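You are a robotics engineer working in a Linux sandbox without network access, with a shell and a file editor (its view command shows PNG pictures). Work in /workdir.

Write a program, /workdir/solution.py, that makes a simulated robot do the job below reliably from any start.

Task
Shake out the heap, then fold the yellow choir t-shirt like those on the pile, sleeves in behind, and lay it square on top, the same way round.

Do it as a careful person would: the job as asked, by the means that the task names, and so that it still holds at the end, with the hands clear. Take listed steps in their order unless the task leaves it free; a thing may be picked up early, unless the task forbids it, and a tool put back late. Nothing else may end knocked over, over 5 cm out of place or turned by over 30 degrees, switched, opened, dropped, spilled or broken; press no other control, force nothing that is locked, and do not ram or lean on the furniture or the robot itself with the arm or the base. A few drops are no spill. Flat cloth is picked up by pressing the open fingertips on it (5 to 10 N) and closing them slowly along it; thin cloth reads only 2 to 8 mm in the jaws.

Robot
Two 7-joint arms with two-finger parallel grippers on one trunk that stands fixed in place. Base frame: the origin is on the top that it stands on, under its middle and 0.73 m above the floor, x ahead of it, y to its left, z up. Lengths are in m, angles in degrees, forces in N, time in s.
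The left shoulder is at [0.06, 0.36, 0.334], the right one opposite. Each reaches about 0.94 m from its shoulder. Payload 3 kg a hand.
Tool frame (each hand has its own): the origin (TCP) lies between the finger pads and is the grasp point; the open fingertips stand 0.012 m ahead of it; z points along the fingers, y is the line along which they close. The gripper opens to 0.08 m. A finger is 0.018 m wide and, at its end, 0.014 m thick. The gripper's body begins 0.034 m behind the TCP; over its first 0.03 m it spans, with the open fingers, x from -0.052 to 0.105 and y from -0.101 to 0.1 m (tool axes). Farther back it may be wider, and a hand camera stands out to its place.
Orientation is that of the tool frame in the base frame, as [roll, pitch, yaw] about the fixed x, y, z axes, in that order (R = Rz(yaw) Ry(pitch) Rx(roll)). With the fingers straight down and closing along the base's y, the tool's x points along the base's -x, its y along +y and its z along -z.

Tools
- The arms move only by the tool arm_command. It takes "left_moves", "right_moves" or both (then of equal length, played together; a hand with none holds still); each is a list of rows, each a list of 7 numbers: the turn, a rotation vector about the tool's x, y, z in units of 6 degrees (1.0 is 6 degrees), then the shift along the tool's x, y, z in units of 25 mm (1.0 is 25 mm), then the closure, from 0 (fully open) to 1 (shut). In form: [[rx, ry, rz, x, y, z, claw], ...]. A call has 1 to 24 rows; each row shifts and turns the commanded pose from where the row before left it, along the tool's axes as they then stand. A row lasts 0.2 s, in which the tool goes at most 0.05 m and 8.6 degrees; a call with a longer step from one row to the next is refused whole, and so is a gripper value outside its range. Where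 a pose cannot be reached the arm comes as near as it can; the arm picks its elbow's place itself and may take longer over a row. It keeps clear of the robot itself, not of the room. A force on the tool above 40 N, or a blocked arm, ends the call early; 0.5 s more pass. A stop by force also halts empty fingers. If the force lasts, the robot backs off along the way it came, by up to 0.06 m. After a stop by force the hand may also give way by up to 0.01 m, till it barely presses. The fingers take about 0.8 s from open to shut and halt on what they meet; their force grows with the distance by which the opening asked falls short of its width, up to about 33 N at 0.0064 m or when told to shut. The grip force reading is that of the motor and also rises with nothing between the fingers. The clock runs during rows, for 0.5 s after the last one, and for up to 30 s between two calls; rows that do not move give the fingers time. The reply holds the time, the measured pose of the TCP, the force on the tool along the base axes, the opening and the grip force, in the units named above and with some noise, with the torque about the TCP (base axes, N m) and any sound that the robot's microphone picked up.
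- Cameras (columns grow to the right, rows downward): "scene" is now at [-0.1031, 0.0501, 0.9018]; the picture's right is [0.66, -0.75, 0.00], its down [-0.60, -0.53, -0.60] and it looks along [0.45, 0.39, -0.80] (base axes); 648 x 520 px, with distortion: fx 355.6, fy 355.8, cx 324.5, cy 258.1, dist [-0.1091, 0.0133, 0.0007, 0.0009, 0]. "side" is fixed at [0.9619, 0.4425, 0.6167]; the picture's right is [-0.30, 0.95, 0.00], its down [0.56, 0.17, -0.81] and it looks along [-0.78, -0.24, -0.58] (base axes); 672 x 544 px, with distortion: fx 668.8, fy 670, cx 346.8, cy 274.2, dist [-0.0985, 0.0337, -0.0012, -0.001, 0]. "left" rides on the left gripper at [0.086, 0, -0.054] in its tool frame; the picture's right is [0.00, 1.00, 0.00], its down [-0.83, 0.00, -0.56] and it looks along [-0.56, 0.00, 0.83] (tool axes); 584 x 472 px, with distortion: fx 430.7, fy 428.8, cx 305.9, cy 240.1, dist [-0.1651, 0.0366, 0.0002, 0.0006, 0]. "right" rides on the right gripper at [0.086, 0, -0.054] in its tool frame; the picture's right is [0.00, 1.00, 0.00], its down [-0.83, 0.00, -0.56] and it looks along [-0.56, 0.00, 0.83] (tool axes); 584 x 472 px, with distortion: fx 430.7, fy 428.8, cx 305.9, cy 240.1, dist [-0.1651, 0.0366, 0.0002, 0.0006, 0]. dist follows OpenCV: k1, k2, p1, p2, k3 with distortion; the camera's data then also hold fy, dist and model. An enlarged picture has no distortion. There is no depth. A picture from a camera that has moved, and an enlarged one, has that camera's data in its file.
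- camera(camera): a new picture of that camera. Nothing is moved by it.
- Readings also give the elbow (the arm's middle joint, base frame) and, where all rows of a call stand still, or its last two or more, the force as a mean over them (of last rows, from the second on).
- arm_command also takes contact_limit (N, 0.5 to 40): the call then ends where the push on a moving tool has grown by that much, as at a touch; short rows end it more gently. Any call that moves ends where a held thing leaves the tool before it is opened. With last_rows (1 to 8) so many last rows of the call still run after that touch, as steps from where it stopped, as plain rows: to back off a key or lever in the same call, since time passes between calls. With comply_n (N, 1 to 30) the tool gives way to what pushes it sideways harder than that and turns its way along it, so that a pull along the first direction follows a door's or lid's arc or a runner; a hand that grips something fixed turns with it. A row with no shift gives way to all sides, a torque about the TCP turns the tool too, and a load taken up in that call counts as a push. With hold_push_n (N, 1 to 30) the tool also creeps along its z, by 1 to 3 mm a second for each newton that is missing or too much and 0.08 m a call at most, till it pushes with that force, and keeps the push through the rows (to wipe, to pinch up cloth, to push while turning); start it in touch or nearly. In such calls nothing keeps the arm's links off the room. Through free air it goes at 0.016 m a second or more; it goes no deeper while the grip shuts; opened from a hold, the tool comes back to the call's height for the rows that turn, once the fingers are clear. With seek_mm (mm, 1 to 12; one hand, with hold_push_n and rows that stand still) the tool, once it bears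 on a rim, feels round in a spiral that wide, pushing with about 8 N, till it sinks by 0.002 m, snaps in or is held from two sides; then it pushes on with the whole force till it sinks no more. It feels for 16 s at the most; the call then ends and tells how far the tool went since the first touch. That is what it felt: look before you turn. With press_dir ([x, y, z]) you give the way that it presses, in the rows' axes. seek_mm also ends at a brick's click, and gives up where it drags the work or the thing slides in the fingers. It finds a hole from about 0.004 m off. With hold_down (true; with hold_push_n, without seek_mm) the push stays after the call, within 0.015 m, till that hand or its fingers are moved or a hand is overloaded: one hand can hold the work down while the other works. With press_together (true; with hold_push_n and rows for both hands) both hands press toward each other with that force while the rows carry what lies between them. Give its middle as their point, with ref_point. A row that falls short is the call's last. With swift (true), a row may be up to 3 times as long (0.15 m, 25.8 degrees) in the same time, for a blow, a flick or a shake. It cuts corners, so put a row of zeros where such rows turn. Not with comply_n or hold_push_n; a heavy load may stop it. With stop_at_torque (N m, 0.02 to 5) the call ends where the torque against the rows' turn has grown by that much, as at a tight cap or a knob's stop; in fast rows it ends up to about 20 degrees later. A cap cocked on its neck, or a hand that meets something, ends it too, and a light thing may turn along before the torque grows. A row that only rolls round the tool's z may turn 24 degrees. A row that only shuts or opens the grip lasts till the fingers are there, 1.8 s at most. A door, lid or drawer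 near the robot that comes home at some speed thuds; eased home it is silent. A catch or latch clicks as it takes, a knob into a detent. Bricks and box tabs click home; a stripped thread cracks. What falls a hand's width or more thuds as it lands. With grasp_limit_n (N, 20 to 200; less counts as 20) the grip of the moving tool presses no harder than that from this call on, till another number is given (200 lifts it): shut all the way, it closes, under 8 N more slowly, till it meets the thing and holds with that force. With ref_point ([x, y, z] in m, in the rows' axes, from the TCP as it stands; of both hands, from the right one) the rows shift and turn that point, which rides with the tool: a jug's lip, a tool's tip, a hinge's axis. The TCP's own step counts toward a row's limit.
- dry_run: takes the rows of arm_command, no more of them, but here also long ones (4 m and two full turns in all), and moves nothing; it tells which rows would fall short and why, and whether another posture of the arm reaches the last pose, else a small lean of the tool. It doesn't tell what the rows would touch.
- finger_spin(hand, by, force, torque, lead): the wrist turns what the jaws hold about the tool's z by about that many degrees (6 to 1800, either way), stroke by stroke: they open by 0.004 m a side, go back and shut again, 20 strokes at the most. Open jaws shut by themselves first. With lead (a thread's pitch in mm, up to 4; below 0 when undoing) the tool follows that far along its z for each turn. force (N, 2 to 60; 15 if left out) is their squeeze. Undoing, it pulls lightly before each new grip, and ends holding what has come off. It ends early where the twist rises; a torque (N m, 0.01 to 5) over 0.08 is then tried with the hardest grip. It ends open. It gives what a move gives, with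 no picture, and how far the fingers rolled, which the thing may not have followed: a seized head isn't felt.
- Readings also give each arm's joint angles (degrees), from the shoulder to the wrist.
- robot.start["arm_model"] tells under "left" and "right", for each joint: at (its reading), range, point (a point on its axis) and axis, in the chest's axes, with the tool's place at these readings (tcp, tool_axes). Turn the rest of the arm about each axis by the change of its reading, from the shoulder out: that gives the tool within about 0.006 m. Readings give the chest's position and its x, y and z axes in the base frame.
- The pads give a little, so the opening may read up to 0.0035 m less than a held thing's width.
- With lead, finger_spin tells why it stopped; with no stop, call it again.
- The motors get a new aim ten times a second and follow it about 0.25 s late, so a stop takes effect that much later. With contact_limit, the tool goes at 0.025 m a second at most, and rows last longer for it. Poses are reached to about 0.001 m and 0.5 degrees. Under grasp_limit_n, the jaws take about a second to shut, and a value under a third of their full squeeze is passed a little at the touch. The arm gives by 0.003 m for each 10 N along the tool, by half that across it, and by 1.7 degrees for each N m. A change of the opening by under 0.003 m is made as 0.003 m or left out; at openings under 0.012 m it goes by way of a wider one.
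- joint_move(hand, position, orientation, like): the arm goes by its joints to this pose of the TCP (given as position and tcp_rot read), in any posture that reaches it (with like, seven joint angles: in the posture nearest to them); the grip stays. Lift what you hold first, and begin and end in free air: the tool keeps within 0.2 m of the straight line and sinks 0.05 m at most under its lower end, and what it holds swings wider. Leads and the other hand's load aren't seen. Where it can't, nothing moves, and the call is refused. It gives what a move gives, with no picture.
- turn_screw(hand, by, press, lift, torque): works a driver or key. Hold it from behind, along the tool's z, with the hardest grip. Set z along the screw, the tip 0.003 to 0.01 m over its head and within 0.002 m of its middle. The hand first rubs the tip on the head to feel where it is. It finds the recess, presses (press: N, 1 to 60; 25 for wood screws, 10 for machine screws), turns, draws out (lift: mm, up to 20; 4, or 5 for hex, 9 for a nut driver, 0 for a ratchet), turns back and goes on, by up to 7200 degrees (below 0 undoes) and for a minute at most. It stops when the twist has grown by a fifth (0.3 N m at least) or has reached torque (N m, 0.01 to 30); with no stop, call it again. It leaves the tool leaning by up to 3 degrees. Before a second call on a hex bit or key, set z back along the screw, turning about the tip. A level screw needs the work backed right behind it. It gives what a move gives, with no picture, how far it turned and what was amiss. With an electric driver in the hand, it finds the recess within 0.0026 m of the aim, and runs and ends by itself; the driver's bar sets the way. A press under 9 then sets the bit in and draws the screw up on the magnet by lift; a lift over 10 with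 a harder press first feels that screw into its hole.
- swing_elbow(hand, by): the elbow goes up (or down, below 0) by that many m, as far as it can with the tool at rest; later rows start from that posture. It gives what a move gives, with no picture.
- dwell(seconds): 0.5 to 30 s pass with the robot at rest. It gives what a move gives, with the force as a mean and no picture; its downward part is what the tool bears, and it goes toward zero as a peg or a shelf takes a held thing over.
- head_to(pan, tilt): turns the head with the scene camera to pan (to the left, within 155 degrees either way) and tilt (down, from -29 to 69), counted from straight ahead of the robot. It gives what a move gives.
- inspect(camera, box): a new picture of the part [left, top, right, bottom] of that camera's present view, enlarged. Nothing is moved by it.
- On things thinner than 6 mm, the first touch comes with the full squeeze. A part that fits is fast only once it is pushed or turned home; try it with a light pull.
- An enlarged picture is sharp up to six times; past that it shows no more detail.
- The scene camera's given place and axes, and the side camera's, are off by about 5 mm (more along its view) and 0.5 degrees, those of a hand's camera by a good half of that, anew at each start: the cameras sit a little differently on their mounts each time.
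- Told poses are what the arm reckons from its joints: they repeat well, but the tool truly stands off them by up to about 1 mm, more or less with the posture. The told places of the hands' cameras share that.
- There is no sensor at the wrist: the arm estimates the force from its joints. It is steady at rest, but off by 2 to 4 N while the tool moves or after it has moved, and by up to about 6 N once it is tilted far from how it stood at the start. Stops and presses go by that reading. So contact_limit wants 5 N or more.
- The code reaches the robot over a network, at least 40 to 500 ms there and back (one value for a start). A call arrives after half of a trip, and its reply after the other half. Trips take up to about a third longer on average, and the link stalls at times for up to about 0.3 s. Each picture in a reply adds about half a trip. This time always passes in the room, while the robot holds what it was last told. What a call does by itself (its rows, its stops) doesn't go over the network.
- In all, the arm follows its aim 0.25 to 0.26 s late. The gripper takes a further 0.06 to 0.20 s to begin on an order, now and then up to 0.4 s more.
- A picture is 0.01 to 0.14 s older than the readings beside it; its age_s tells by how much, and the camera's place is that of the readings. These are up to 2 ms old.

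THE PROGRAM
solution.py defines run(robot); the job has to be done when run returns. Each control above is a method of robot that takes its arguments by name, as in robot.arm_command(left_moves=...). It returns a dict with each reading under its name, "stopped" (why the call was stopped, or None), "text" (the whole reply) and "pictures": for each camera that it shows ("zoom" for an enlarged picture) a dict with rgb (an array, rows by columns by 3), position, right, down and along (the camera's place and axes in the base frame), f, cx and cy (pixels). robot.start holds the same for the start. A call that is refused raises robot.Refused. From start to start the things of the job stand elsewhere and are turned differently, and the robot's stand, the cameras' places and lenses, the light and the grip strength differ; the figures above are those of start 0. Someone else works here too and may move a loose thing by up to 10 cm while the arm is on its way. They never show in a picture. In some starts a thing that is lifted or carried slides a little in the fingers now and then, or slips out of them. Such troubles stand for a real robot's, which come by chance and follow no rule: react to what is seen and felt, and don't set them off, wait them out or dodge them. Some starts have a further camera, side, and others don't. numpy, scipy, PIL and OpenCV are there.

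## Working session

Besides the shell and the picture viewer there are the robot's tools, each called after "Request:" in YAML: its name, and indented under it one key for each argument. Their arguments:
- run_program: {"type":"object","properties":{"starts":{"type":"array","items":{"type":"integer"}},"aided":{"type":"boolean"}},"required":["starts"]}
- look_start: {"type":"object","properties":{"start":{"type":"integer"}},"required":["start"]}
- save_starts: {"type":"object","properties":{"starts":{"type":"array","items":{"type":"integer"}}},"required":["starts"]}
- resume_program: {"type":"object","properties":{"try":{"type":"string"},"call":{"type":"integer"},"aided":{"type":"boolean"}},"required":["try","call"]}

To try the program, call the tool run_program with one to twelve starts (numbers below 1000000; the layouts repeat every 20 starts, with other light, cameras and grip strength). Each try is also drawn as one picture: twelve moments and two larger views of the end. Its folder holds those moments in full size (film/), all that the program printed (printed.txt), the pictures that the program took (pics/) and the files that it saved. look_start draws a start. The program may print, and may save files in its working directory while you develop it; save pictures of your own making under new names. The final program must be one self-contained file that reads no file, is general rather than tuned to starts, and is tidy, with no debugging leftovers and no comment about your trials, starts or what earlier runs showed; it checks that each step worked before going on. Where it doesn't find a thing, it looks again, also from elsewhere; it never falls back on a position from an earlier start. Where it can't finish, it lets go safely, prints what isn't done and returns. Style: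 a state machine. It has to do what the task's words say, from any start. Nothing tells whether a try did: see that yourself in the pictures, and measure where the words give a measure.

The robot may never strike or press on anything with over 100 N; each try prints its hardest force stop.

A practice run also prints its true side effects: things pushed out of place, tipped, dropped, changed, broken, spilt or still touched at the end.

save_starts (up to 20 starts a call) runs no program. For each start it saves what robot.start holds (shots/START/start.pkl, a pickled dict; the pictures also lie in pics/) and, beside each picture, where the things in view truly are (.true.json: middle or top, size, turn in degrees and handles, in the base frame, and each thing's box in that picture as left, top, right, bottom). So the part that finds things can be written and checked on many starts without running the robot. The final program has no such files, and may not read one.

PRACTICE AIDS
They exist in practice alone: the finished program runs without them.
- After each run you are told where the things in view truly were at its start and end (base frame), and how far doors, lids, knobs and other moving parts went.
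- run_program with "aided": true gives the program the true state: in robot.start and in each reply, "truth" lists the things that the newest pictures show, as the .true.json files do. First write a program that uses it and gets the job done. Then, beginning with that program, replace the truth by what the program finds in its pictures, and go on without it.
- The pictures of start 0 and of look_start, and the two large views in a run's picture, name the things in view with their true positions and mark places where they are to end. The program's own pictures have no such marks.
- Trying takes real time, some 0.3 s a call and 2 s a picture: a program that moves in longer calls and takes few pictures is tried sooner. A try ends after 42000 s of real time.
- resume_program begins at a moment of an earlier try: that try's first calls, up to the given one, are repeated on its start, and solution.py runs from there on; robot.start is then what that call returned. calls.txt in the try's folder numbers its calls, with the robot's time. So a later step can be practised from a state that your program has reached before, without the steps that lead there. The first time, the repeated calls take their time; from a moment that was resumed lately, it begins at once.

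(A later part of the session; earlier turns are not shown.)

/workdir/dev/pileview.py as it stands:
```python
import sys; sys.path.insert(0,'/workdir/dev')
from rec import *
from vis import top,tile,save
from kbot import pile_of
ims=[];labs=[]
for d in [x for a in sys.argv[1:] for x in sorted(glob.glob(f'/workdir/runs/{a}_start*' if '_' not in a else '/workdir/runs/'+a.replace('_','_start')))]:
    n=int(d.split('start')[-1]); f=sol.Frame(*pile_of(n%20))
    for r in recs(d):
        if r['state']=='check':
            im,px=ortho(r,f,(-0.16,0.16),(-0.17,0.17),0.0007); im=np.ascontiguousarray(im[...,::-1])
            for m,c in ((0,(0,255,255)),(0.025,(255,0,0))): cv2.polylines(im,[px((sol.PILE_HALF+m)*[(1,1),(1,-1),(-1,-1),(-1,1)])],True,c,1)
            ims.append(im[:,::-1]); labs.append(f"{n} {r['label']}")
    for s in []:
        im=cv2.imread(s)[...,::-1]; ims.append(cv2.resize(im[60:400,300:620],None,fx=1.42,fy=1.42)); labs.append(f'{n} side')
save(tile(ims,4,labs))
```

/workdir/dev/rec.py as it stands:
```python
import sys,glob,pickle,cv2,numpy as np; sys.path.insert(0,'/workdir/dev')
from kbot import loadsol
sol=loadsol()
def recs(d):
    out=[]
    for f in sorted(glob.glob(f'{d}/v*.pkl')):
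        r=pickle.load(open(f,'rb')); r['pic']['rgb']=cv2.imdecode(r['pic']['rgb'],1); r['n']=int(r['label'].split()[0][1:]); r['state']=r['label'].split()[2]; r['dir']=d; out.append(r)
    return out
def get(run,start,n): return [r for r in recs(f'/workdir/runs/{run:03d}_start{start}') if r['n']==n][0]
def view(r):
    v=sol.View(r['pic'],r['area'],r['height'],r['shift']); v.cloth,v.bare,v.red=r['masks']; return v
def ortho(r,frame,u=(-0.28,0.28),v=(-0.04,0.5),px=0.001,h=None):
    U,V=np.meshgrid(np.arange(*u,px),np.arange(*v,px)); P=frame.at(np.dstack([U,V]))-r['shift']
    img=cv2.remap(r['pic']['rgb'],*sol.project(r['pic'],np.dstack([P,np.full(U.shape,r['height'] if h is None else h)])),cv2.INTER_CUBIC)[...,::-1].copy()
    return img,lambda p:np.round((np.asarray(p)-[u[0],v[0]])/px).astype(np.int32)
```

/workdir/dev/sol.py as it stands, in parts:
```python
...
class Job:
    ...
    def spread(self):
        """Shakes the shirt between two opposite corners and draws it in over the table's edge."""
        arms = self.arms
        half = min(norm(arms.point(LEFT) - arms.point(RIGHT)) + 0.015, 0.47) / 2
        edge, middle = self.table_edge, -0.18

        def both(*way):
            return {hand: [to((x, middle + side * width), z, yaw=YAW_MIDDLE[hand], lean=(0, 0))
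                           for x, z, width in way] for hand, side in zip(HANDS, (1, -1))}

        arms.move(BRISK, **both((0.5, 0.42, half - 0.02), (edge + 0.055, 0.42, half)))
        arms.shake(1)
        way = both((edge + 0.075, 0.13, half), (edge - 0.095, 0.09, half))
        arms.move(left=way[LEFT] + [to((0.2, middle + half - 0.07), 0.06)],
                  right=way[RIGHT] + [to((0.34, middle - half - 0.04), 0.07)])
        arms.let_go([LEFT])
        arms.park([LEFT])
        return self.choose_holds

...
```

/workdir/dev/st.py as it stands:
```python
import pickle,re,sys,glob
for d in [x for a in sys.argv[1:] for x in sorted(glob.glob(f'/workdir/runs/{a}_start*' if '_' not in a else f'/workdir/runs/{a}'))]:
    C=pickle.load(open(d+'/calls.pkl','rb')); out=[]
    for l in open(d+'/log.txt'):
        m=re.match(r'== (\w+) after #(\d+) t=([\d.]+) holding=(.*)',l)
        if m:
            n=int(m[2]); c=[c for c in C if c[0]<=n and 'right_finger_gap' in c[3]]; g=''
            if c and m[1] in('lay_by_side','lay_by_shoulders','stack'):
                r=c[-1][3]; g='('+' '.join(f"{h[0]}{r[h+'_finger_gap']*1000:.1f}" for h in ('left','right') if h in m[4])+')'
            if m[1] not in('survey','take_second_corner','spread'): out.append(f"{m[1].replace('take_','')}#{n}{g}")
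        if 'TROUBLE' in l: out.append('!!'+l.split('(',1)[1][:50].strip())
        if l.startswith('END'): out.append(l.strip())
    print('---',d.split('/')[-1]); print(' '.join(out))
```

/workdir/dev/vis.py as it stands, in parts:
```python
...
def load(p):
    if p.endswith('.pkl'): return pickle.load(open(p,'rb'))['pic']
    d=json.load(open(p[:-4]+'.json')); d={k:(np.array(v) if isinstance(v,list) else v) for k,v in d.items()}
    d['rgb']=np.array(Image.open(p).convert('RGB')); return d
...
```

```bash
cd /workdir; python dev/st.py 022 | sed 's/lay_by_/L/g; s/choose_holds/ch/g' | cut -c1-1500; sed -i 's/^    for s in sorted(glob.glob(d+.\/s\*_check_\*.jpg.)):/    for s in []:/' dev/pileview.py; python dev/pileview.py 022
```

```text
--- 022_start21
heap#0 hang#9 hang#21 ch#36 assess#38 shoulders#41 Lshoulders#49(l2.3 r2.0) assess#57 halve#61 fold#69 stack#81(l8.2 r7.4) pat#87 check#93 END done True t 175.2 real 3709.417
--- 022_start23
heap#0 hang#9 hang#21 ch#36 assess#38 shoulders#41 hem#41 hang#46 ch#61 assess#63 shoulders#66 Lshoulders#73(l2.6 r2.9) assess#81 shoulders#85 Lshoulders#91(l3.2 r2.6) assess#99 side#103 Lside#109(l3.2 r2.6) assess#113 hem#117 hang#122 ch#137 assess#139 shoulders#142 Lshoulders#149(l2.2 r3.8) assess#157 side#161 Lside#167(l2.9 r2.6) assess#171 side#175 Lside#181(l3.5 r5.1) assess#185 hem#189 hang#197 ch#212 assess#214 shoulders#217 Lshoulders#224(l2.9 r2.2) assess#232 side#236 Lside#242(l2.6 r4.5) assess#246 halve#250 fold#258 heap#262 hang#270 hang#282 ch#297 assess#299 shoulders#302 Lshoulders#308(l2.2 r2.6) assess#316 side#320 Lside#326(l2.6 r2.2) assess#330 hem#334 hang#345 ch#360 assess#362 shoulders#365 Lshoulders#372(l1.9 r2.2) assess#380 side#384 Lside#390(l2.6 r3.5) assess#394 shoulders#398 !!'the fingers found no hold')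 recover#411 assess#412 halve#416 fold#430 stack#442(l4.2 r6.7) pat#448 check#454 END done True t 775.8 real 12991.397
--- 022_start26
heap#0 hang#9 hang#21 ch#36 assess#38 hem#41 hang#47 ch#62 Lside#67(l4.8 r3.2) assess#72 side#76 Lside#82(l4.2 r6.3) assess#86 halve#90 fold#98 stack#110(l8.4 r7.8) pat#116 check#122 END done True t 206.9 real 5470.456
--- 022_start28
heap#0 hang#9 hang#21 ch#36 assess#38 shoulders#41 !!'the fingers found no hold') recover#54 assess#55 shoulders#59 Lshoulders#65(l4.1 r3.0) assess#73 hem#77 hang#82 ch#97 assess#99 hem#102 hang#108 ch#123 assess#125 hem#128 hang#133 ch#148 assess#150 hem#153 hang#164 ch#179 assess#181 hem#184 hang#190 ch#205 assess#207 hem#210 hang#216 ch#231 assess#233 shoulders#236 Lshoulders#243(l3.0 r2.6) assess#251 halve#255 !!'stopped in row 1 (right hand): the force on the t recover#262 assess#263 halve#267 fold#276 heap#280 hang#288 hang#300 ch#315 assess#317 shoulders#320 !!'the fingers found no hold') recover#333 assess#334 shoulders#338 Lshoulders#351(l5.2 r6.3) assess#359 shoulders#363 hem#363 hang#368 ch#383 assess#385 shoulders#388 hem#388 hang#394 !!'stopped in row 1 (right hand): the force on the t recover#395 assess#396 shoulders#399 hem#399 hang#405 ch#420 assess#422 shoulders#425 Lshoulders#432(l2.2 r4.1) assess#440 side#444 Lside#450(l3.7 r4.1) assess#454 side#458 Lside#464(l1.9 r3.0) assess#468 halve#472 fold#480 stack#492(l8.1 r6.7) END done False t 908.0 real 14871.535
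--- 022_start31
heap#0 hang#9 hang#21 ch#36 assess#38 shoulders#41 Lshoulders#48(l3.5 r2.8) assess#56 side#60 Lside#66(l3.7 r2.8) assess#70 shoulders#74 !!'the fingers found no hold') recover#87 assess#88 hem#92 hang#97 ch#112 assess#114 hem#117 hang#122 ch#137 assess#139 hem#142 hang#147 ch#162 assess#164 heap#167 hang#178 hang#190 ch#205 assess#207 hem#210 hang#215 ch#230 assess#232 shoulders#235 Lshoulders#242(l3.9 r3.5) assess#250 side#254 Lside#260(l4.8 r4.8) assess#264 side#268 Lside#274(l3.9 r4.6) assess#278 halve#282 fold#290 stack#302(l7.1 r8.3) pat#308 check#314 END done True t 544.5 real 10433.365
--- 022_start34
heap#0 hang#9 hang#21 ch#36 assess#38 hem#41 hang#47 ch#62 Lside#67(l2.8 r2.7) assess#72 side#76 Lside#82(l3.1 r3.4) assess#86 halve#90 fold#98 stack#110(l4.8 r6.2) pat#116 check#122 END done True t 226.8 real 5892.661
--- 022_start35
heap#0 hang#9 hang#21 ch#36 assess#38 shoulders#41 Lshoulders#48(l2.9 r2.3) assess#56 shoulders#60 hem#60 hang#65 ch#80 assess#82 hem#85 hang#90 ch#105 assess#107 shoulders#110 Lshoulders#118(l2.6 r3.5) assess#126 hem#130 hang#135 ch#150 assess#152 hem#155 hang#160 ch#175 Lside#180(l3.2 r2.2) assess#185 halve#189 fold#198 heap#202 hang#210 hang#222 ch#237 assess#239 shoulders#242 Lshoulders#248(l2.9 r3.0) assess#256 shoulders#260 Lshoulders#266(l3.5 r2.5) assess#274 halve#278 fold#287 stack#299(l8.3 r6.5) pat#305 check#311 END done True t 585.1 real 11168.329
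--- 022_start37
heap#0 hang#9 hang#21 ch#36 assess#38 hem#41 hang#46 ch#61 assess#63 shoulders#66 Lshoulders#73(l4.3 r4.7) assess#81 halve#85 !!'stopped in row 1 (right hand): the force on the t recover#92 assess#93 side#97 Lside#103(l3.1 r4.3) assess#107 hem#111 hang#116 ch#131 assess#133 hem#136 hang#141 ch#156 assess#158 hem#161 hang#166 ch#181 assess#183 shoulders#186 Lshoulders#194(l3.5 r2.3) assess#202 halve#206 !!'stopped in row 1 (right hand): the force on the t recover#213 assess#214 side#218 Lside#224(l2.7 r3.5) assess#228 halve#232 !!'stopped in row 2 (right hand): the force on the t recover#239 assess#240 hem#244 hang#249 ch#264 Lside#269(l5.1 r3.5) assess#274 side#278 Lside#284(l3.9 r3.9) assess#288 hem#292 !!'the fingers found no hold') recover#304 assess#305 hem#308 hang#319 ch#334 assess#336 shoulders#339 Lshoulders#345(l3.1 r3.9) assess#353 hem#357 hang#362 ch#377 assess#379 heap#382 hang#390 hang#402 ch#417 assess#419 shoulders#422 hem#422 hang#428 ch#443 assess#445 hem#448 hang#453 ch#468 assess#470 shoulders#473 Lshoulders#481(l5.1 r2.3) assess#489 side#493 Lside#499(l3.5 r4.3) assess#503 hem#507 hang#512 ch#527 assess#529 heap#532 END done False t 919.5 real 15048.784
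--- 022_start45
heap#0 hang#9 hang#21 ch#36 assess#38 hem#41 hang#46 ch#61 assess#63 hem#66 hang#72 ch#87 assess#89 shoulders#92 hem#92 hang#97 ch#112 assess#114 shoulders#117 Lshoulders#125(l3.0 r2.4) assess#133 halve#137 fold#146 stack#158(l7.0 r7.2) pat#164 check#170 END done True t 302.2 real 7219.139
--- 022_start47
heap#0 hang#9 hang#21 !!'the shirt slipped out of the fingers') recover#31 hang#33 ch#48 assess#50 hem#53 hang#58 ch#73 assess#75 hem#78 hang#83 ch#98 assess#100 shoulders#103 hem#103 hang#108 ch#123 assess#125 heap#128 hang#141 hang#153 ch#168 assess#170 shoulders#173 Lshoulders#179(l2.3 r2.7) assess#187 side#191 Lside#197(l3.0 r2.3) assess#201 hem#205 hang#210 ch#225 assess#227 hem#230 hang#235 ch#250 assess#252 shoulders#255 Lshoulders#263(l1.9 r3.4) assess#271 hem#275 hang#280 ch#295 assess#297 hem#300 hang#305 ch#320 assess#322 shoulders#325 Lshoulders#332(l3.4 r2.7) assess#340 halve#344 fold#353 stack#365(l8.7 r7.2) pat#371 check#377 END done True t 681.1 real 12407.524
--- 022_start50
heap#0 hang#9 hang#21 ch#36 assess#38 hem#41 hang#47 ch#62 Lside#67(l5.1 r3.5) assess#72 halve#76 !!'the fingers found no hold') recover#88 assess#89 shoulders#93 Lshoulders#102(l4.3 r3.9) assess#110 halve#114 fold#122 stack#134(l5.5 r8.2) pat#140 check#146 END done True t 292.7 real 6746.254
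--- 022_start56
heap#0 hang#9 hang#21 ch#36 assess#38 hem#41 hang#47 ch#62 Lside#67(l5.3 r3.1) assess#72 side#76 Lside#82(l3.1 r5.3) assess#86 side#90 Lside#96(l3.9 r4.5) assess#100 hem#104 !!'the fingers found no hold') recover#116 assess#117 hem#120 hang#128 ch#143 assess#145 shoulders#148 Lshoulders#155(l3.1 r2.5) assess#163 halve#167 fold#176 heap#180 hang#188 hang#206 ch#221 assess#223 shoulders#226 !!'the fingers found no hold') recover#239 assess#240 shoulders#244 !!'the fingers found no hold') recover#257 assess#258 shoulders#262 Lshoulders#271(l3.4 r4.8) assess#279 hem#283 hang#288 !!'the shirt slipped out of the fingers') recover#298 hang#300 ch#315 assess#317 shoulders#320 hem#320 hang#328 ch#343 assess#345 hem#348 !!'the fingers found no hold') recover#360 assess#361 hem#364 hang#369 ch#384 assess#386 hem#389 hang#394 ch#409 assess#411 shoulders#414 Lshoulders#421(l3.1 r2.2) assess#429 halve#433 !!'the fingers found no hold') recover#446 assess#447 shoulders#451 !!'the fingers found no hold') recover#464 assess#465 hem#469 hang#474 ch#489 assess#491 hem#494 hang#499 ch#514 Lside#519(l3.9 r2.8) END done False t 915.5 real 15077.862
```

View /workdir/dev/v.png

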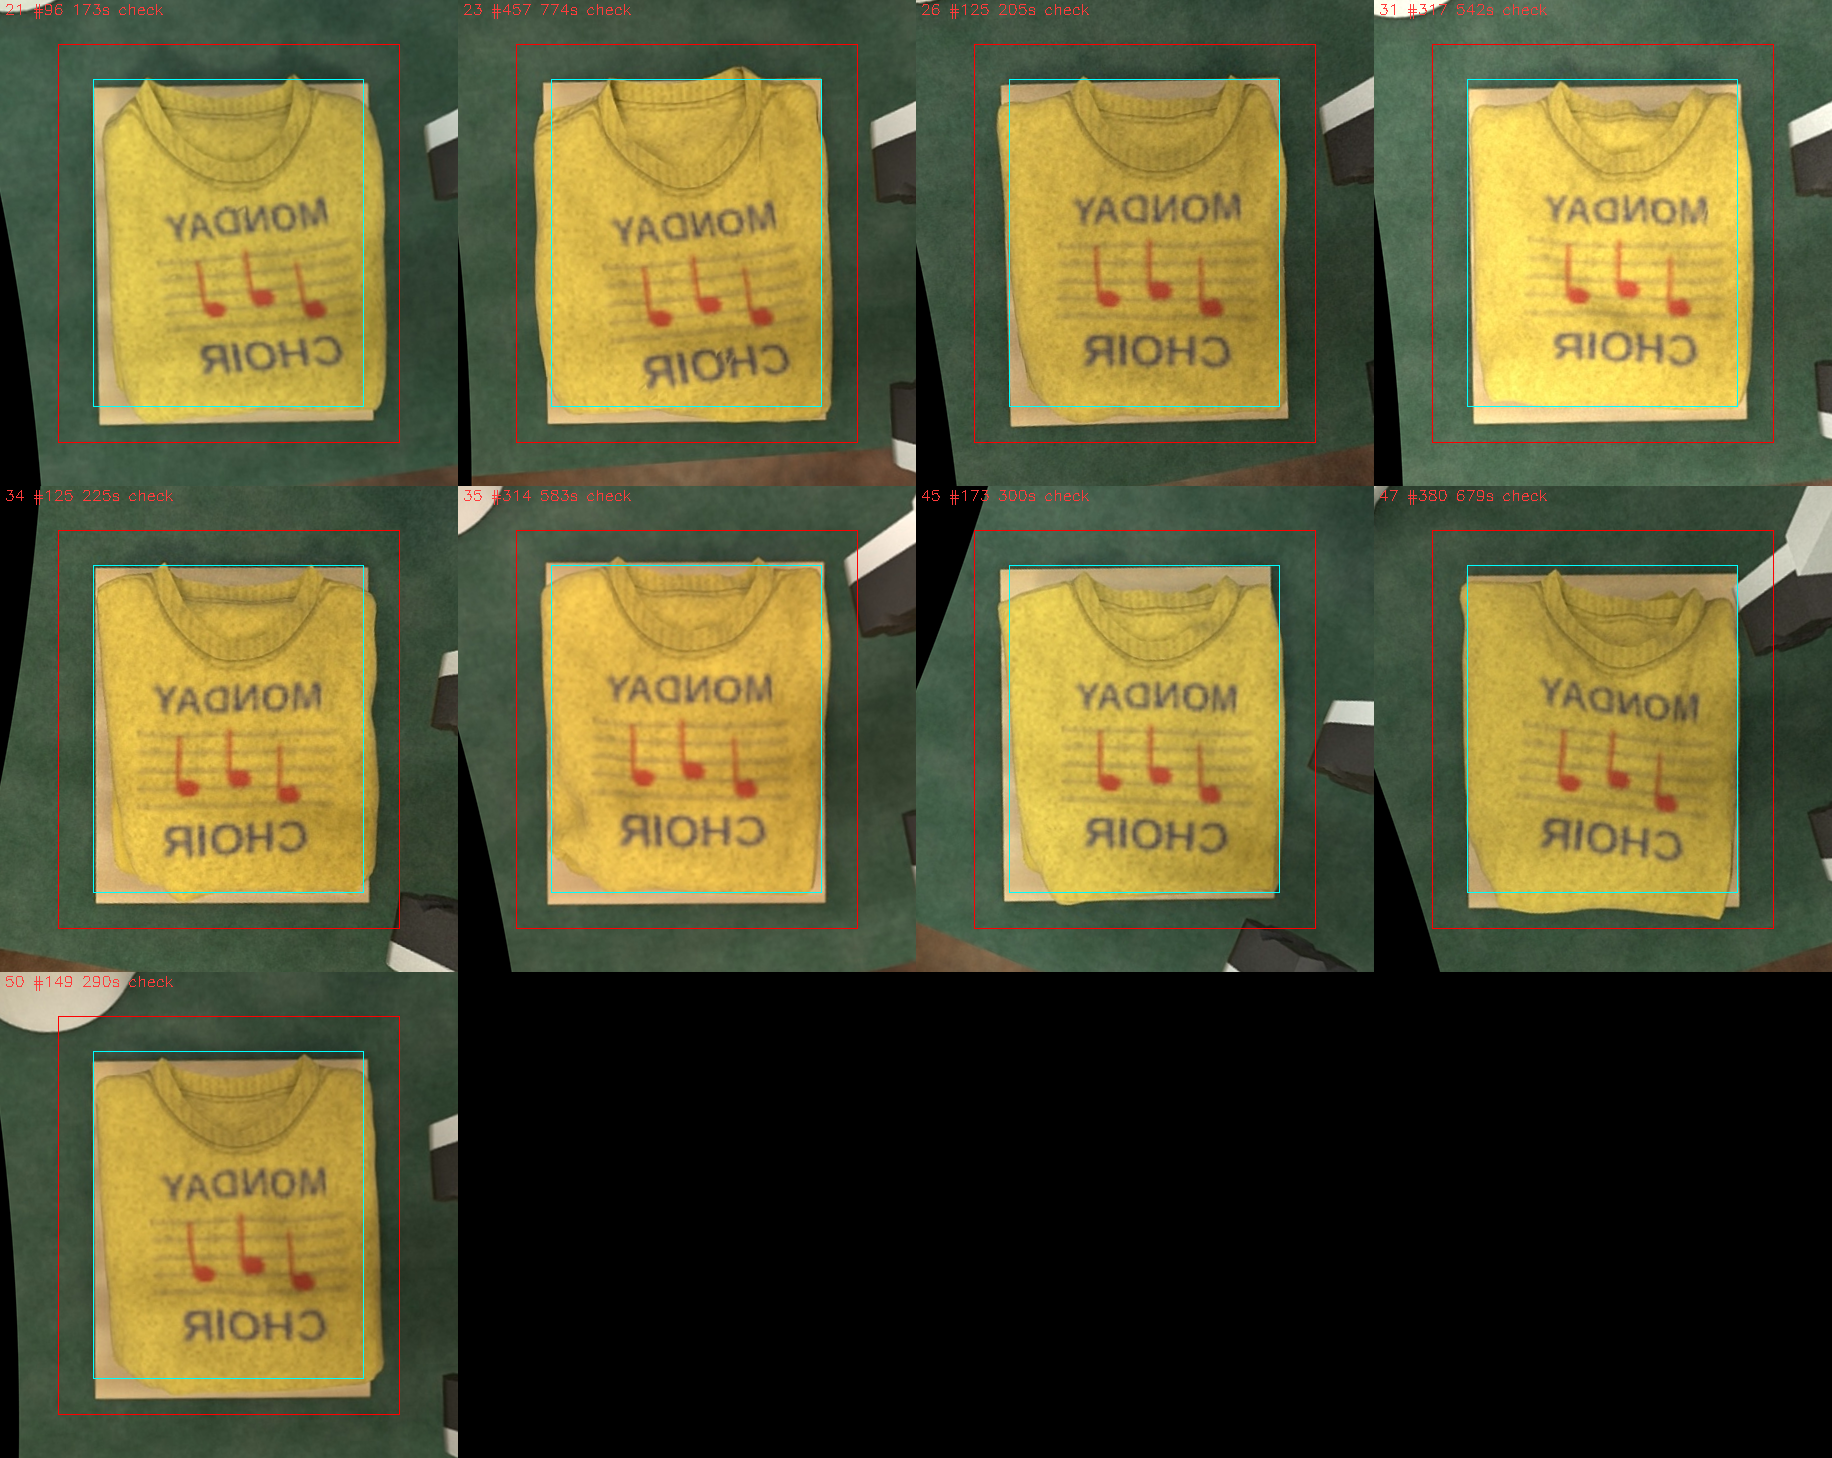

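```bash
cd /workdir; cat > dev/spk.py <<'E'
import pickle,re,sys,glob,numpy as np
rows=[]
for d in [x for a in sys.argv[1:] for x in sorted(glob.glob(f'/workdir/runs/{a}_start*'))]:
    C=[c for c in pickle.load(open(d+'/calls.pkl','rb')) if 'right_position' in c[3]]
    for p,c in zip(C,C[1:]):
        if 'hold_push_n' in c[2]:
            for h in('left','right'):
                if h+'_moves' in c[2]:
                    r=c[3]; rows.append(dict(d=d[-11:],n=c[0],h=h,stop=bool(r['stopped'] and h in r['stopped']) or r[h+'_contact_force'][2]>20,z=r[h+'_position'][2],F=r[h+'_contact_force'][2],z0=p[3][h+'_position'][2],F0=p[3][h+'_contact_force'][2],p=r[h+'_position'],q=r[h+'_joint angles'],txt=r['text'],rot=r[h+'_tcp_rot'],dt=r['time_s']-p[3]['time_s'],nr=len(c[2][h+'_moves'])))
pickle.dump(rows,open('/tmp/spk.pkl','wb'))
for d in sorted({r['d'] for r in rows}):
    s=d
    for h in('left','right'):
        R=[r for r in rows if r['d']==d and r['h']==h]; ok=[r for r in R if not r['stop']]
        s+=' | %s n%2d stops %2d z %.1f F %.1f F0 %.1f'%(h[0],len(R),len(R)-len(ok),1000*np.median([r['z'] for r in ok]),np.median([r['F'] for r in ok]),np.median([r['F0'] for r in R]))
    print(s,'dt %.2f'%np.median([r['dt']-0.2*r['nr'] for r in rows if r['d']==d and not r['stop']]))
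E
python dev/spk.py 018 019 020 022; python - <<'E'
import pickle
R=pickle.load(open('/tmp/spk.pkl','rb'))
S=[r for r in R if r['stop']]
for r in S[8:10]+S[-2:]: print(r['d'],r['n'],r['txt'][:1200],'\n')
E
```

```text
/018_start2 | l n11 stops  0 z 14.9 F 7.1 F0 1.1 | r n 6 stops  0 z 17.4 F 6.7 F0 4.4 dt 0.70
/018_start4 | l n10 stops  0 z 15.8 F 7.4 F0 -0.6 | r n 6 stops  0 z 17.1 F 6.5 F0 1.1 dt 0.60
/018_start7 | l n12 stops  0 z 16.3 F 7.2 F0 2.2 | r n 8 stops  0 z 15.1 F 6.6 F0 2.6 dt 0.50
018_start13 | l n11 stops  0 z 16.0 F 7.2 F0 2.5 | r n 9 stops  0 z 15.6 F 7.4 F0 0.7 dt 0.90
018_start18 | l n12 stops  0 z 15.4 F 7.2 F0 2.5 | r n 7 stops  0 z 15.9 F 6.7 F0 1.5 dt 0.80
018_start19 | l n14 stops  0 z 14.6 F 7.2 F0 0.2 | r n 9 stops  0 z 15.6 F 7.2 F0 2.4 dt 0.70
019_start22 | l n 9 stops  0 z 14.3 F 7.2 F0 -0.9 | r n 8 stops  0 z 15.7 F 7.2 F0 1.6 dt 0.60
019_start25 | l n12 stops  0 z 15.2 F 7.0 F0 1.2 | r n10 stops  0 z 16.4 F 7.0 F0 2.0 dt 0.70
019_start27 | l n11 stops  0 z 15.0 F 7.3 F0 2.1 | r n 7 stops  0 z 15.2 F 6.8 F0 3.1 dt 0.70
019_start33 | l n10 stops  0 z 16.9 F 6.8 F0 1.5 | r n 8 stops  0 z 16.8 F 7.0 F0 -0.3 dt 0.60
019_start38 | l n 4 stops  0 z 16.1 F 7.5 F0 -0.1 | r n 4 stops  0 z 16.6 F 5.6 F0 1.9 dt 0.80
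019_start39 | l n13 stops  0 z 16.2 F 7.1 F0 2.8 | r n13 stops  1 z 15.7 F 6.7 F0 -0.3 dt 0.60
020_start20 | l n 4 stops  0 z 16.0 F 6.8 F0 -0.5 | r n 4 stops  0 z 16.1 F 6.7 F0 0.6 dt 0.60
020_start24 | l n17 stops  0 z 16.1 F 7.0 F0 1.5 | r n12 stops  0 z 16.2 F 6.6 F0 1.5 dt 0.70
020_start29 | l n 5 stops  0 z 16.7 F 6.7 F0 1.6 | r n 5 stops  1 z 16.4 F 6.9 F0 1.9 dt 0.70
020_start30 | l n11 stops  0 z 15.8 F 6.9 F0 0.4 | r n11 stops  0 z 15.8 F 6.9 F0 1.7 dt 0.70
020_start32 | l n 6 stops  0 z 16.1 F 7.4 F0 1.8 | r n 6 stops  0 z 16.9 F 7.5 F0 0.9 dt 0.70
020_start36 | l n17 stops  0 z 16.1 F 7.3 F0 0.9 | r n15 stops  1 z 15.7 F 6.1 F0 0.1 dt 0.60
022_start21 | l n 4 stops  0 z 15.1 F 7.1 F0 -0.2 | r n 4 stops  0 z 17.1 F 7.1 F0 1.6 dt 0.70
022_start23 | l n26 stops  0 z 14.6 F 6.5 F0 0.5 | r n25 stops  3 z 15.3 F 6.5 F0 0.4 dt 0.60
022_start26 | l n 6 stops  0 z 15.4 F 7.9 F0 -0.2 | r n 5 stops  0 z 16.0 F 7.7 F0 1.9 dt 0.60
022_start28 | l n28 stops  0 z 15.7 F 6.5 F0 0.9 | r n31 stops 11 z 15.4 F 6.8 F0 -0.8 dt 0.70
022_start31 | l n16 stops  0 z 16.4 F 7.2 F0 2.5 | r n14 stops  0 z 15.6 F 7.2 F0 1.0 dt 0.60
022_start34 | l n 6 stops  0 z 14.4 F 7.1 F0 0.4 | r n 5 stops  0 z 16.8 F 6.6 F0 4.1 dt 0.70
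022_start35 | l n14 stops  0 z 16.2 F 7.5 F0 0.6 | r n13 stops  1 z 16.5 F 6.8 F0 2.8 dt 0.75
022_start37 | l n24 stops  0 z 15.9 F 7.3 F0 2.3 | r n28 stops  7 z 15.9 F 7.0 F0 -0.6 dt 0.60
022_start45 | l n 7 stops  0 z 15.9 F 8.0 F0 1.3 | r n 7 stops  0 z 17.4 F 7.5 F0 0.3 dt 0.65
022_start47 | l n16 stops  0 z 16.0 F 7.2 F0 0.0 | r n15 stops  0 z 15.5 F 6.9 F0 -0.9 dt 0.70
022_start50 | l n10 stops  0 z 16.2 F 6.0 F0 0.6 | r n 9 stops  4 z 17.0 F 7.6 F0 0.9 dt 0.80
022_start56 | l n32 stops  0 z 15.7 F 6.7 F0 0.9 | r n39 stops 24 z 14.7 F 6.8 F0 -1.5 dt 0.70
022_start28 53 time_s: 92.1
left_position: [0.5062, -0.1617, 0.0153]
left_tcp_rot: [-179.9, 0.1, 68.2]
left_contact_force: [-1.2, -0.1, 2.7]
left_ft_torque: [0.17, 0.0, 0.03]
left_finger_gap: 0.0126
left_grasp_force: 0.7
left_joint angles: [45.5, 50.4, 4.5, 91.4, -5.4, 38.5, -59.2]
left_elbow: [0.263, 0.1449, 0.4721]
right_position: [0.4131, -0.3885, 0.0152]
right_tcp_rot: [179.5, -0.3, -111.1]
right_contact_force: [-1.4, 0.4, -0.3]
right_ft_torque: [-0.02, -0.21, -0.11]
right_finger_gap: 0.0148
right_grasp_force: 0.1
right_joint angles: [-6.4, 19.0, 0.1, 160.2, -7.1, 1.3, -68.1]
right_elbow: [0.2402, -0.3801, 0.6059]
left joints allow a turn about the tool's z of: [170.0, -210.0]
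right joints allow a turn about the tool's z of: [240.0, -190.0]
chest position: [-0.0, -0.0001, 0.334]
chest axes: [[1.0, 0.0, 0.0], [0.0, 1.0, -0.0001], [0.0, 0.0001, 1.0]]
head pan, tilt: [0.1, 56.0]
stops so far: 3, the hardest at 60 N
stopped in row 8 (right hand): the force on the tool passed its limit at 60 N (the readings are from after the stop); the commanded pose is now the measured one 

022_start28 158 time_s: 279.7
left_position: [0.4402, 0.2702, 0.2798]
left_tcp_rot: [179.9, -0.1, 89.9]
left_contact_force: [-0.7, 0.5, 0.0]
left_ft_torque: [0.02, -0.21, 0.02]
left_finger_gap: 0.0348
left_grasp_force: 0.1
left_joint angles: [23.5, -24.1, -10.2, 151.5, -5.3, 52.4, -72.6]
left_elbow: [0.015, 0.395, 0.656]
right_position: [0.3266, -0.4534, 0.0161]
right_tcp_rot: [179.4, -11.7, 158.4]
right_contact_force: [0.3, 0.9, 1.2]
right_ft_torque: [0.08, -0.11, -0.05]
right_finger_gap: 0.003
right_grasp_force: 38.1
right_joint angles: [-22.5, 14.0, 2.7, 166.1, 1.6, 11.6, 0.3]
right_elbow: [0.2057, -0.4159, 0.6209]
right joints allow a turn about the tool's z of: [160.0, -260.0]
chest position: [-0.0, -0.0001, 0.334]
chest axes: [[1.0, 0.0, 0.0], [0.0, 1.0, -0.0001], [0.0, 0.0001, 1.0]]
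head pan, tilt: [0.1, 56.0]
stops so far: 4, the hardest at 60 N
stopped in row 9 (right hand): the force on the tool passed its limit at 53 N (the readings are from after the stop); the commanded pose is now the measured one 

022_start56 460 time_s: 791.7
left_position: [0.4668, -0.0572, 0.0161]
left_tcp_rot: [179.2, 10.4, 15.3]
left_contact_force: [-0.8, -0.3, 1.4]
left_ft_torque: [-0.03, -0.09, -0.1]
left_finger_gap: 0.0316
left_grasp_force: 0.4
left_joint angles: [41.3, 38.5, 3.1, 113.7, 13.5, 33.3, -132.5]
left_elbow: [0.253, 0.184, 0.5301]
right_position: [0.228, -0.1168, 0.0152]
right_tcp_rot: [-179.3, -6.8, -164.7]
right_contact_force: [0.1, 3.0, 0.1]
right_ft_torque: [-0.1, 0.14, 0.06]
right_finger_gap: 0.0316
right_grasp_force: 0.1
right_joint angles: [45.7, 15.5, 11.0, 166.8, 16.2, 3.6, 24.9]
right_elbow: [0.1621, -0.2318, 0.6171]
left joints allow a turn about the tool's z of: [120.0, -280.0]
right joints allow a turn about the tool's z of: [130.0, -300.0]
chest position: [-0.0, 0.0, 0.3339]
chest axes: [[1.0, 0.0, -0.0003], [0.0, 1.0, -0.0002], [0.0003, 0.0002, 1.0]]
head pan, tilt: [-0.1, 56.0]
stops so far: 22, the hardest at 82 N
stopped in row 5 (right hand): the force on the tool passed its limit at 57 N (the readings are from after the stop); the commanded pose is now the measured one 

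022_start56 463 time_s: 796.1
left_position: [0.4681, -0.0627, 0.016]
left_tcp_rot: [178.9, 10.4, 15.0]
left_contact_force: [-1.7, 0.9, 1.4]
left_ft_torque: [-0.04, -0.08, 0.0]
left_finger_gap: 0.04
left_grasp_force: 1.7
left_joint angles: [40.7, 39.0, 4.0, 112.8, 12.7, 33.4, -132.0]
left_elbow: [0.256, 0.184, 0.5281]
right_position: [0.2298, -0.1223, 0.0148]
right_tcp_rot: [-179.0, -7.7, -164.7]
right_contact_force: [-0.2, 3.0, 3.6]
right_ft_torque: [-0.14, 0.2, 0.17]
right_finger_gap: 0.037
right_grasp_force: 0.3
right_joint angles: [45.4, 15.4, 10.6, 166.7, 17.6, 4.8, 22.8]
right_elbow: [0.1628, -0.234, 0.6172]
left joints allow a turn about the tool's z of: [120.0, -280.0]
right joints allow a turn about the tool's z of: [130.0, -300.0]
chest position: [-0.0001, -0.0001, 0.3339]
chest axes: [[1.0, 0.0, 0.0], [0.0, 1.0, -0.0001], [0.0, 0.0001, 1.0]]
head pan, tilt: [-0.1, 56.0]
stops so far: 23, the hardest at 82 N
stopped in row 5 (right hand): the force on the tool passed its limit at 50 N (the readings are from after the stop); the commanded pose is now the measured one 
```

```bash
cd /workdir; python - <<'E'
import pickle,numpy as np
R=pickle.load(open('/tmp/spk.pkl','rb'))
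for d in ('022_start56','022_start28','022_start37'):
    print(d)
    Q=[r for r in R if r['d']==d and r['h']=='right']
    Q.sort(key=lambda r:np.hypot(r['p'][0]-0.06,r['p'][1]+0.36))
    print(' ; '.join("%s#%d r%.2f z0 %.1f F0 %.1f z %.1f"%('*' if r['stop'] else '',r['n'],np.hypot(r['p'][0]-0.06,r['p'][1]+0.36),r['z0']*1000,r['F0'],r['z']*1000) for r in Q))
print()
for lo,hi in((0,0.25),(0.25,0.33),(0.33,0.39),(0.39,0.45),(0.45,1)):
    for h,sy in(('right',-0.36),('left',0.36)):
        Q=[r for r in R if r['h']==h and lo<=np.hypot(r['p'][0]-0.06,r['p'][1]-sy)<hi]
        if Q: print(h,lo,hi,len(Q),sum(r['stop'] for r in Q),'F0 ok %.1f stop %.1f'%(np.mean([r['F0'] for r in Q if not r['stop']]),np.mean([r['F0'] for r in Q if r['stop']] or [np.nan])))
E
```

```text
022_start56
#173 r0.21 z0 20.2 F0 -2.4 z 17.0 ; *#439 r0.21 z0 20.8 F0 -2.4 z 17.4 ; *#442 r0.22 z0 19.8 F0 -1.9 z 18.0 ; *#445 r0.23 z0 20.4 F0 -2.8 z 17.5 ; *#359 r0.28 z0 18.7 F0 -1.0 z 16.4 ; *#356 r0.28 z0 18.8 F0 -3.1 z 15.3 ; *#353 r0.28 z0 18.4 F0 -2.2 z 16.0 ; *#463 r0.29 z0 17.6 F0 -1.4 z 14.8 ; *#460 r0.30 z0 17.8 F0 -2.3 z 15.2 ; *#457 r0.30 z0 17.8 F0 -4.0 z 15.6 ; *#112 r0.31 z0 17.2 F0 -1.2 z 14.9 ; *#109 r0.31 z0 18.6 F0 -0.9 z 14.6 ; *#115 r0.31 z0 18.1 F0 -2.4 z 15.2 ; #394 r0.31 z0 17.6 F0 0.6 z 16.1 ; *#125 r0.32 z0 17.4 F0 -2.5 z 16.1 ; #128 r0.32 z0 17.9 F0 -1.4 z 14.6 ; #47 r0.35 z0 16.9 F0 0.3 z 14.8 ; *#238 r0.36 z0 17.6 F0 -0.5 z 14.8 ; *#235 r0.36 z0 16.6 F0 -2.6 z 15.2 ; *#232 r0.37 z0 16.6 F0 -1.5 z 15.3 ; *#256 r0.38 z0 17.3 F0 -1.9 z 15.6 ; *#253 r0.39 z0 17.3 F0 -1.5 z 14.2 ; *#250 r0.39 z0 17.2 F0 -1.1 z 14.1 ; #271 r0.40 z0 17.4 F0 -0.9 z 14.7 ; *#268 r0.41 z0 17.6 F0 -0.9 z 14.8 ; *#328 r0.41 z0 16.9 F0 -1.3 z 13.9 ; *#325 r0.42 z0 16.7 F0 -1.0 z 15.8 ; #206 r0.42 z0 17.5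 F0 0.0 z 14.2 ; *#203 r0.43 z0 17.0 F0 -3.2 z 14.3 ; *#200 r0.43 z0 16.7 F0 -2.2 z 14.7 ; #369 r0.44 z0 17.1 F0 -0.6 z 14.3 ; #21 r0.45 z0 18.0 F0 1.1 z 16.1 ; #96 r0.47 z0 16.3 F0 -1.6 z 14.4 ; #82 r0.47 z0 16.8 F0 -1.2 z 14.4 ; #474 r0.47 z0 17.4 F0 -1.6 z 14.6 ; #155 r0.48 z0 18.8 F0 -2.4 z 14.8 ; #499 r0.50 z0 17.3 F0 -2.0 z 14.2 ; #421 r0.50 z0 17.4 F0 -2.0 z 15.6 ; #288 r0.51 z0 17.5 F0 -0.3 z 16.0
022_start28
*#261 r0.21 z0 20.0 F0 -0.6 z 16.9 ; #273 r0.22 z0 20.3 F0 -1.0 z 17.7 ; #478 r0.22 z0 19.9 F0 -0.8 z 17.2 ; #164 r0.28 z0 18.5 F0 -0.4 z 16.3 ; *#158 r0.28 z0 18.3 F0 -0.6 z 16.1 ; *#161 r0.28 z0 18.7 F0 -1.0 z 16.9 ; #368 r0.29 z0 17.6 F0 -0.5 z 15.8 ; #133 r0.30 z0 18.8 F0 1.4 z 17.8 ; #492 r0.31 z0 20.6 F0 -1.8 z 16.8 ; *#332 r0.34 z0 16.6 F0 -2.1 z 15.4 ; *#329 r0.34 z0 17.3 F0 -1.2 z 14.1 ; #351 r0.35 z0 16.9 F0 0.1 z 14.7 ; *#326 r0.35 z0 17.1 F0 -1.3 z 14.6 ; *#348 r0.35 z0 17.8 F0 -0.4 z 14.4 ; *#53 r0.35 z0 17.1 F0 -1.3 z 15.2 ; #108 r0.35 z0 17.5 F0 1.2 z 16.9 ; *#345 r0.36 z0 16.7 F0 -2.0 z 15.0 ; #216 r0.36 z0 17.3 F0 1.8 z 16.3 ; *#50 r0.36 z0 16.6 F0 -2.0 z 14.7 ; *#47 r0.37 z0 17.5 F0 -1.1 z 14.8 ; #190 r0.38 z0 16.6 F0 0.5 z 15.6 ; #65 r0.38 z0 18.0 F0 -0.3 z 14.8 ; #405 r0.38 z0 16.9 F0 -1.0 z 14.6 ; #394 r0.38 z0 17.0 F0 -2.0 z 14.9 ; #300 r0.44 z0 15.9 F0 -0.4 z 14.4 ; #21 r0.46 z0 17.3 F0 -1.1 z 14.5 ; #464 r0.46 z0 17.5 F0 -0.6 z 14.7 ; #450 r0.46 z0 17.6 F0 -1.5 z 15.1 ; #432 r0.49 z0 18.1 F0 -0.4 z 15.4 ; #243 r0.49 z0 18.0 F0 -1.1 z 15.4 ; #82 r0.52 z0 17.7 F0 -0.6 z 14.3
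022_start37
#91 r0.21 z0 20.6 F0 -1.3 z 18.1 ; *#212 r0.22 z0 20.5 F0 -0.9 z 18.5 ; #238 r0.22 z0 19.6 F0 -2.1 z 17.2 ; *#313 r0.28 z0 19.1 F0 0.0 z 17.0 ; *#316 r0.28 z0 18.7 F0 -1.5 z 16.3 ; #319 r0.28 z0 18.4 F0 0.5 z 16.9 ; *#297 r0.29 z0 18.5 F0 -1.4 z 16.0 ; *#300 r0.29 z0 18.3 F0 -1.5 z 15.5 ; *#303 r0.29 z0 18.8 F0 -1.3 z 15.9 ; #46 r0.29 z0 18.9 F0 0.4 z 17.3 ; #166 r0.30 z0 17.9 F0 -0.7 z 16.4 ; *#428 r0.34 z0 17.0 F0 -0.9 z 15.3 ; #402 r0.42 z0 17.7 F0 1.0 z 16.8 ; #453 r0.45 z0 16.5 F0 -0.9 z 15.0 ; #284 r0.45 z0 16.5 F0 -0.9 z 14.7 ; #345 r0.45 z0 17.9 F0 -0.2 z 15.7 ; #141 r0.45 z0 16.7 F0 0.2 z 14.6 ; #512 r0.46 z0 17.6 F0 3.0 z 17.0 ; #362 r0.46 z0 16.4 F0 1.2 z 15.8 ; #249 r0.46 z0 17.2 F0 -0.4 z 15.2 ; #116 r0.46 z0 16.9 F0 0.3 z 15.5 ; #499 r0.46 z0 16.7 F0 -0.6 z 15.4 ; #224 r0.46 z0 16.6 F0 -0.5 z 15.2 ; #103 r0.46 z0 16.7 F0 0.3 z 15.0 ; #73 r0.48 z0 17.7 F0 -0.9 z 15.9 ; #194 r0.48 z0 18.7 F0 -1.2 z 15.9 ; #21 r0.51 z0 18.0 F0 3.0 z 16.8 ; #481 r0.51 z0 17.9 F0 -1.0 z 16.1

right 0 0.25 42 10 F0 ok 0.4 stop -0.8
right 0.25 0.33 63 22 F0 ok 1.1 stop -1.3
right 0.33 0.39 53 15 F0 ok 2.3 stop -1.2
right 0.39 0.45 61 6 F0 ok 2.2 stop -1.6
left 0.39 0.45 14 0 F0 ok 0.8 stop nan
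right 0.45 1 124 0 F0 ok 0.8 stop nan
left 0.45 1 364 0 F0 ok 1.3 stop nan
```

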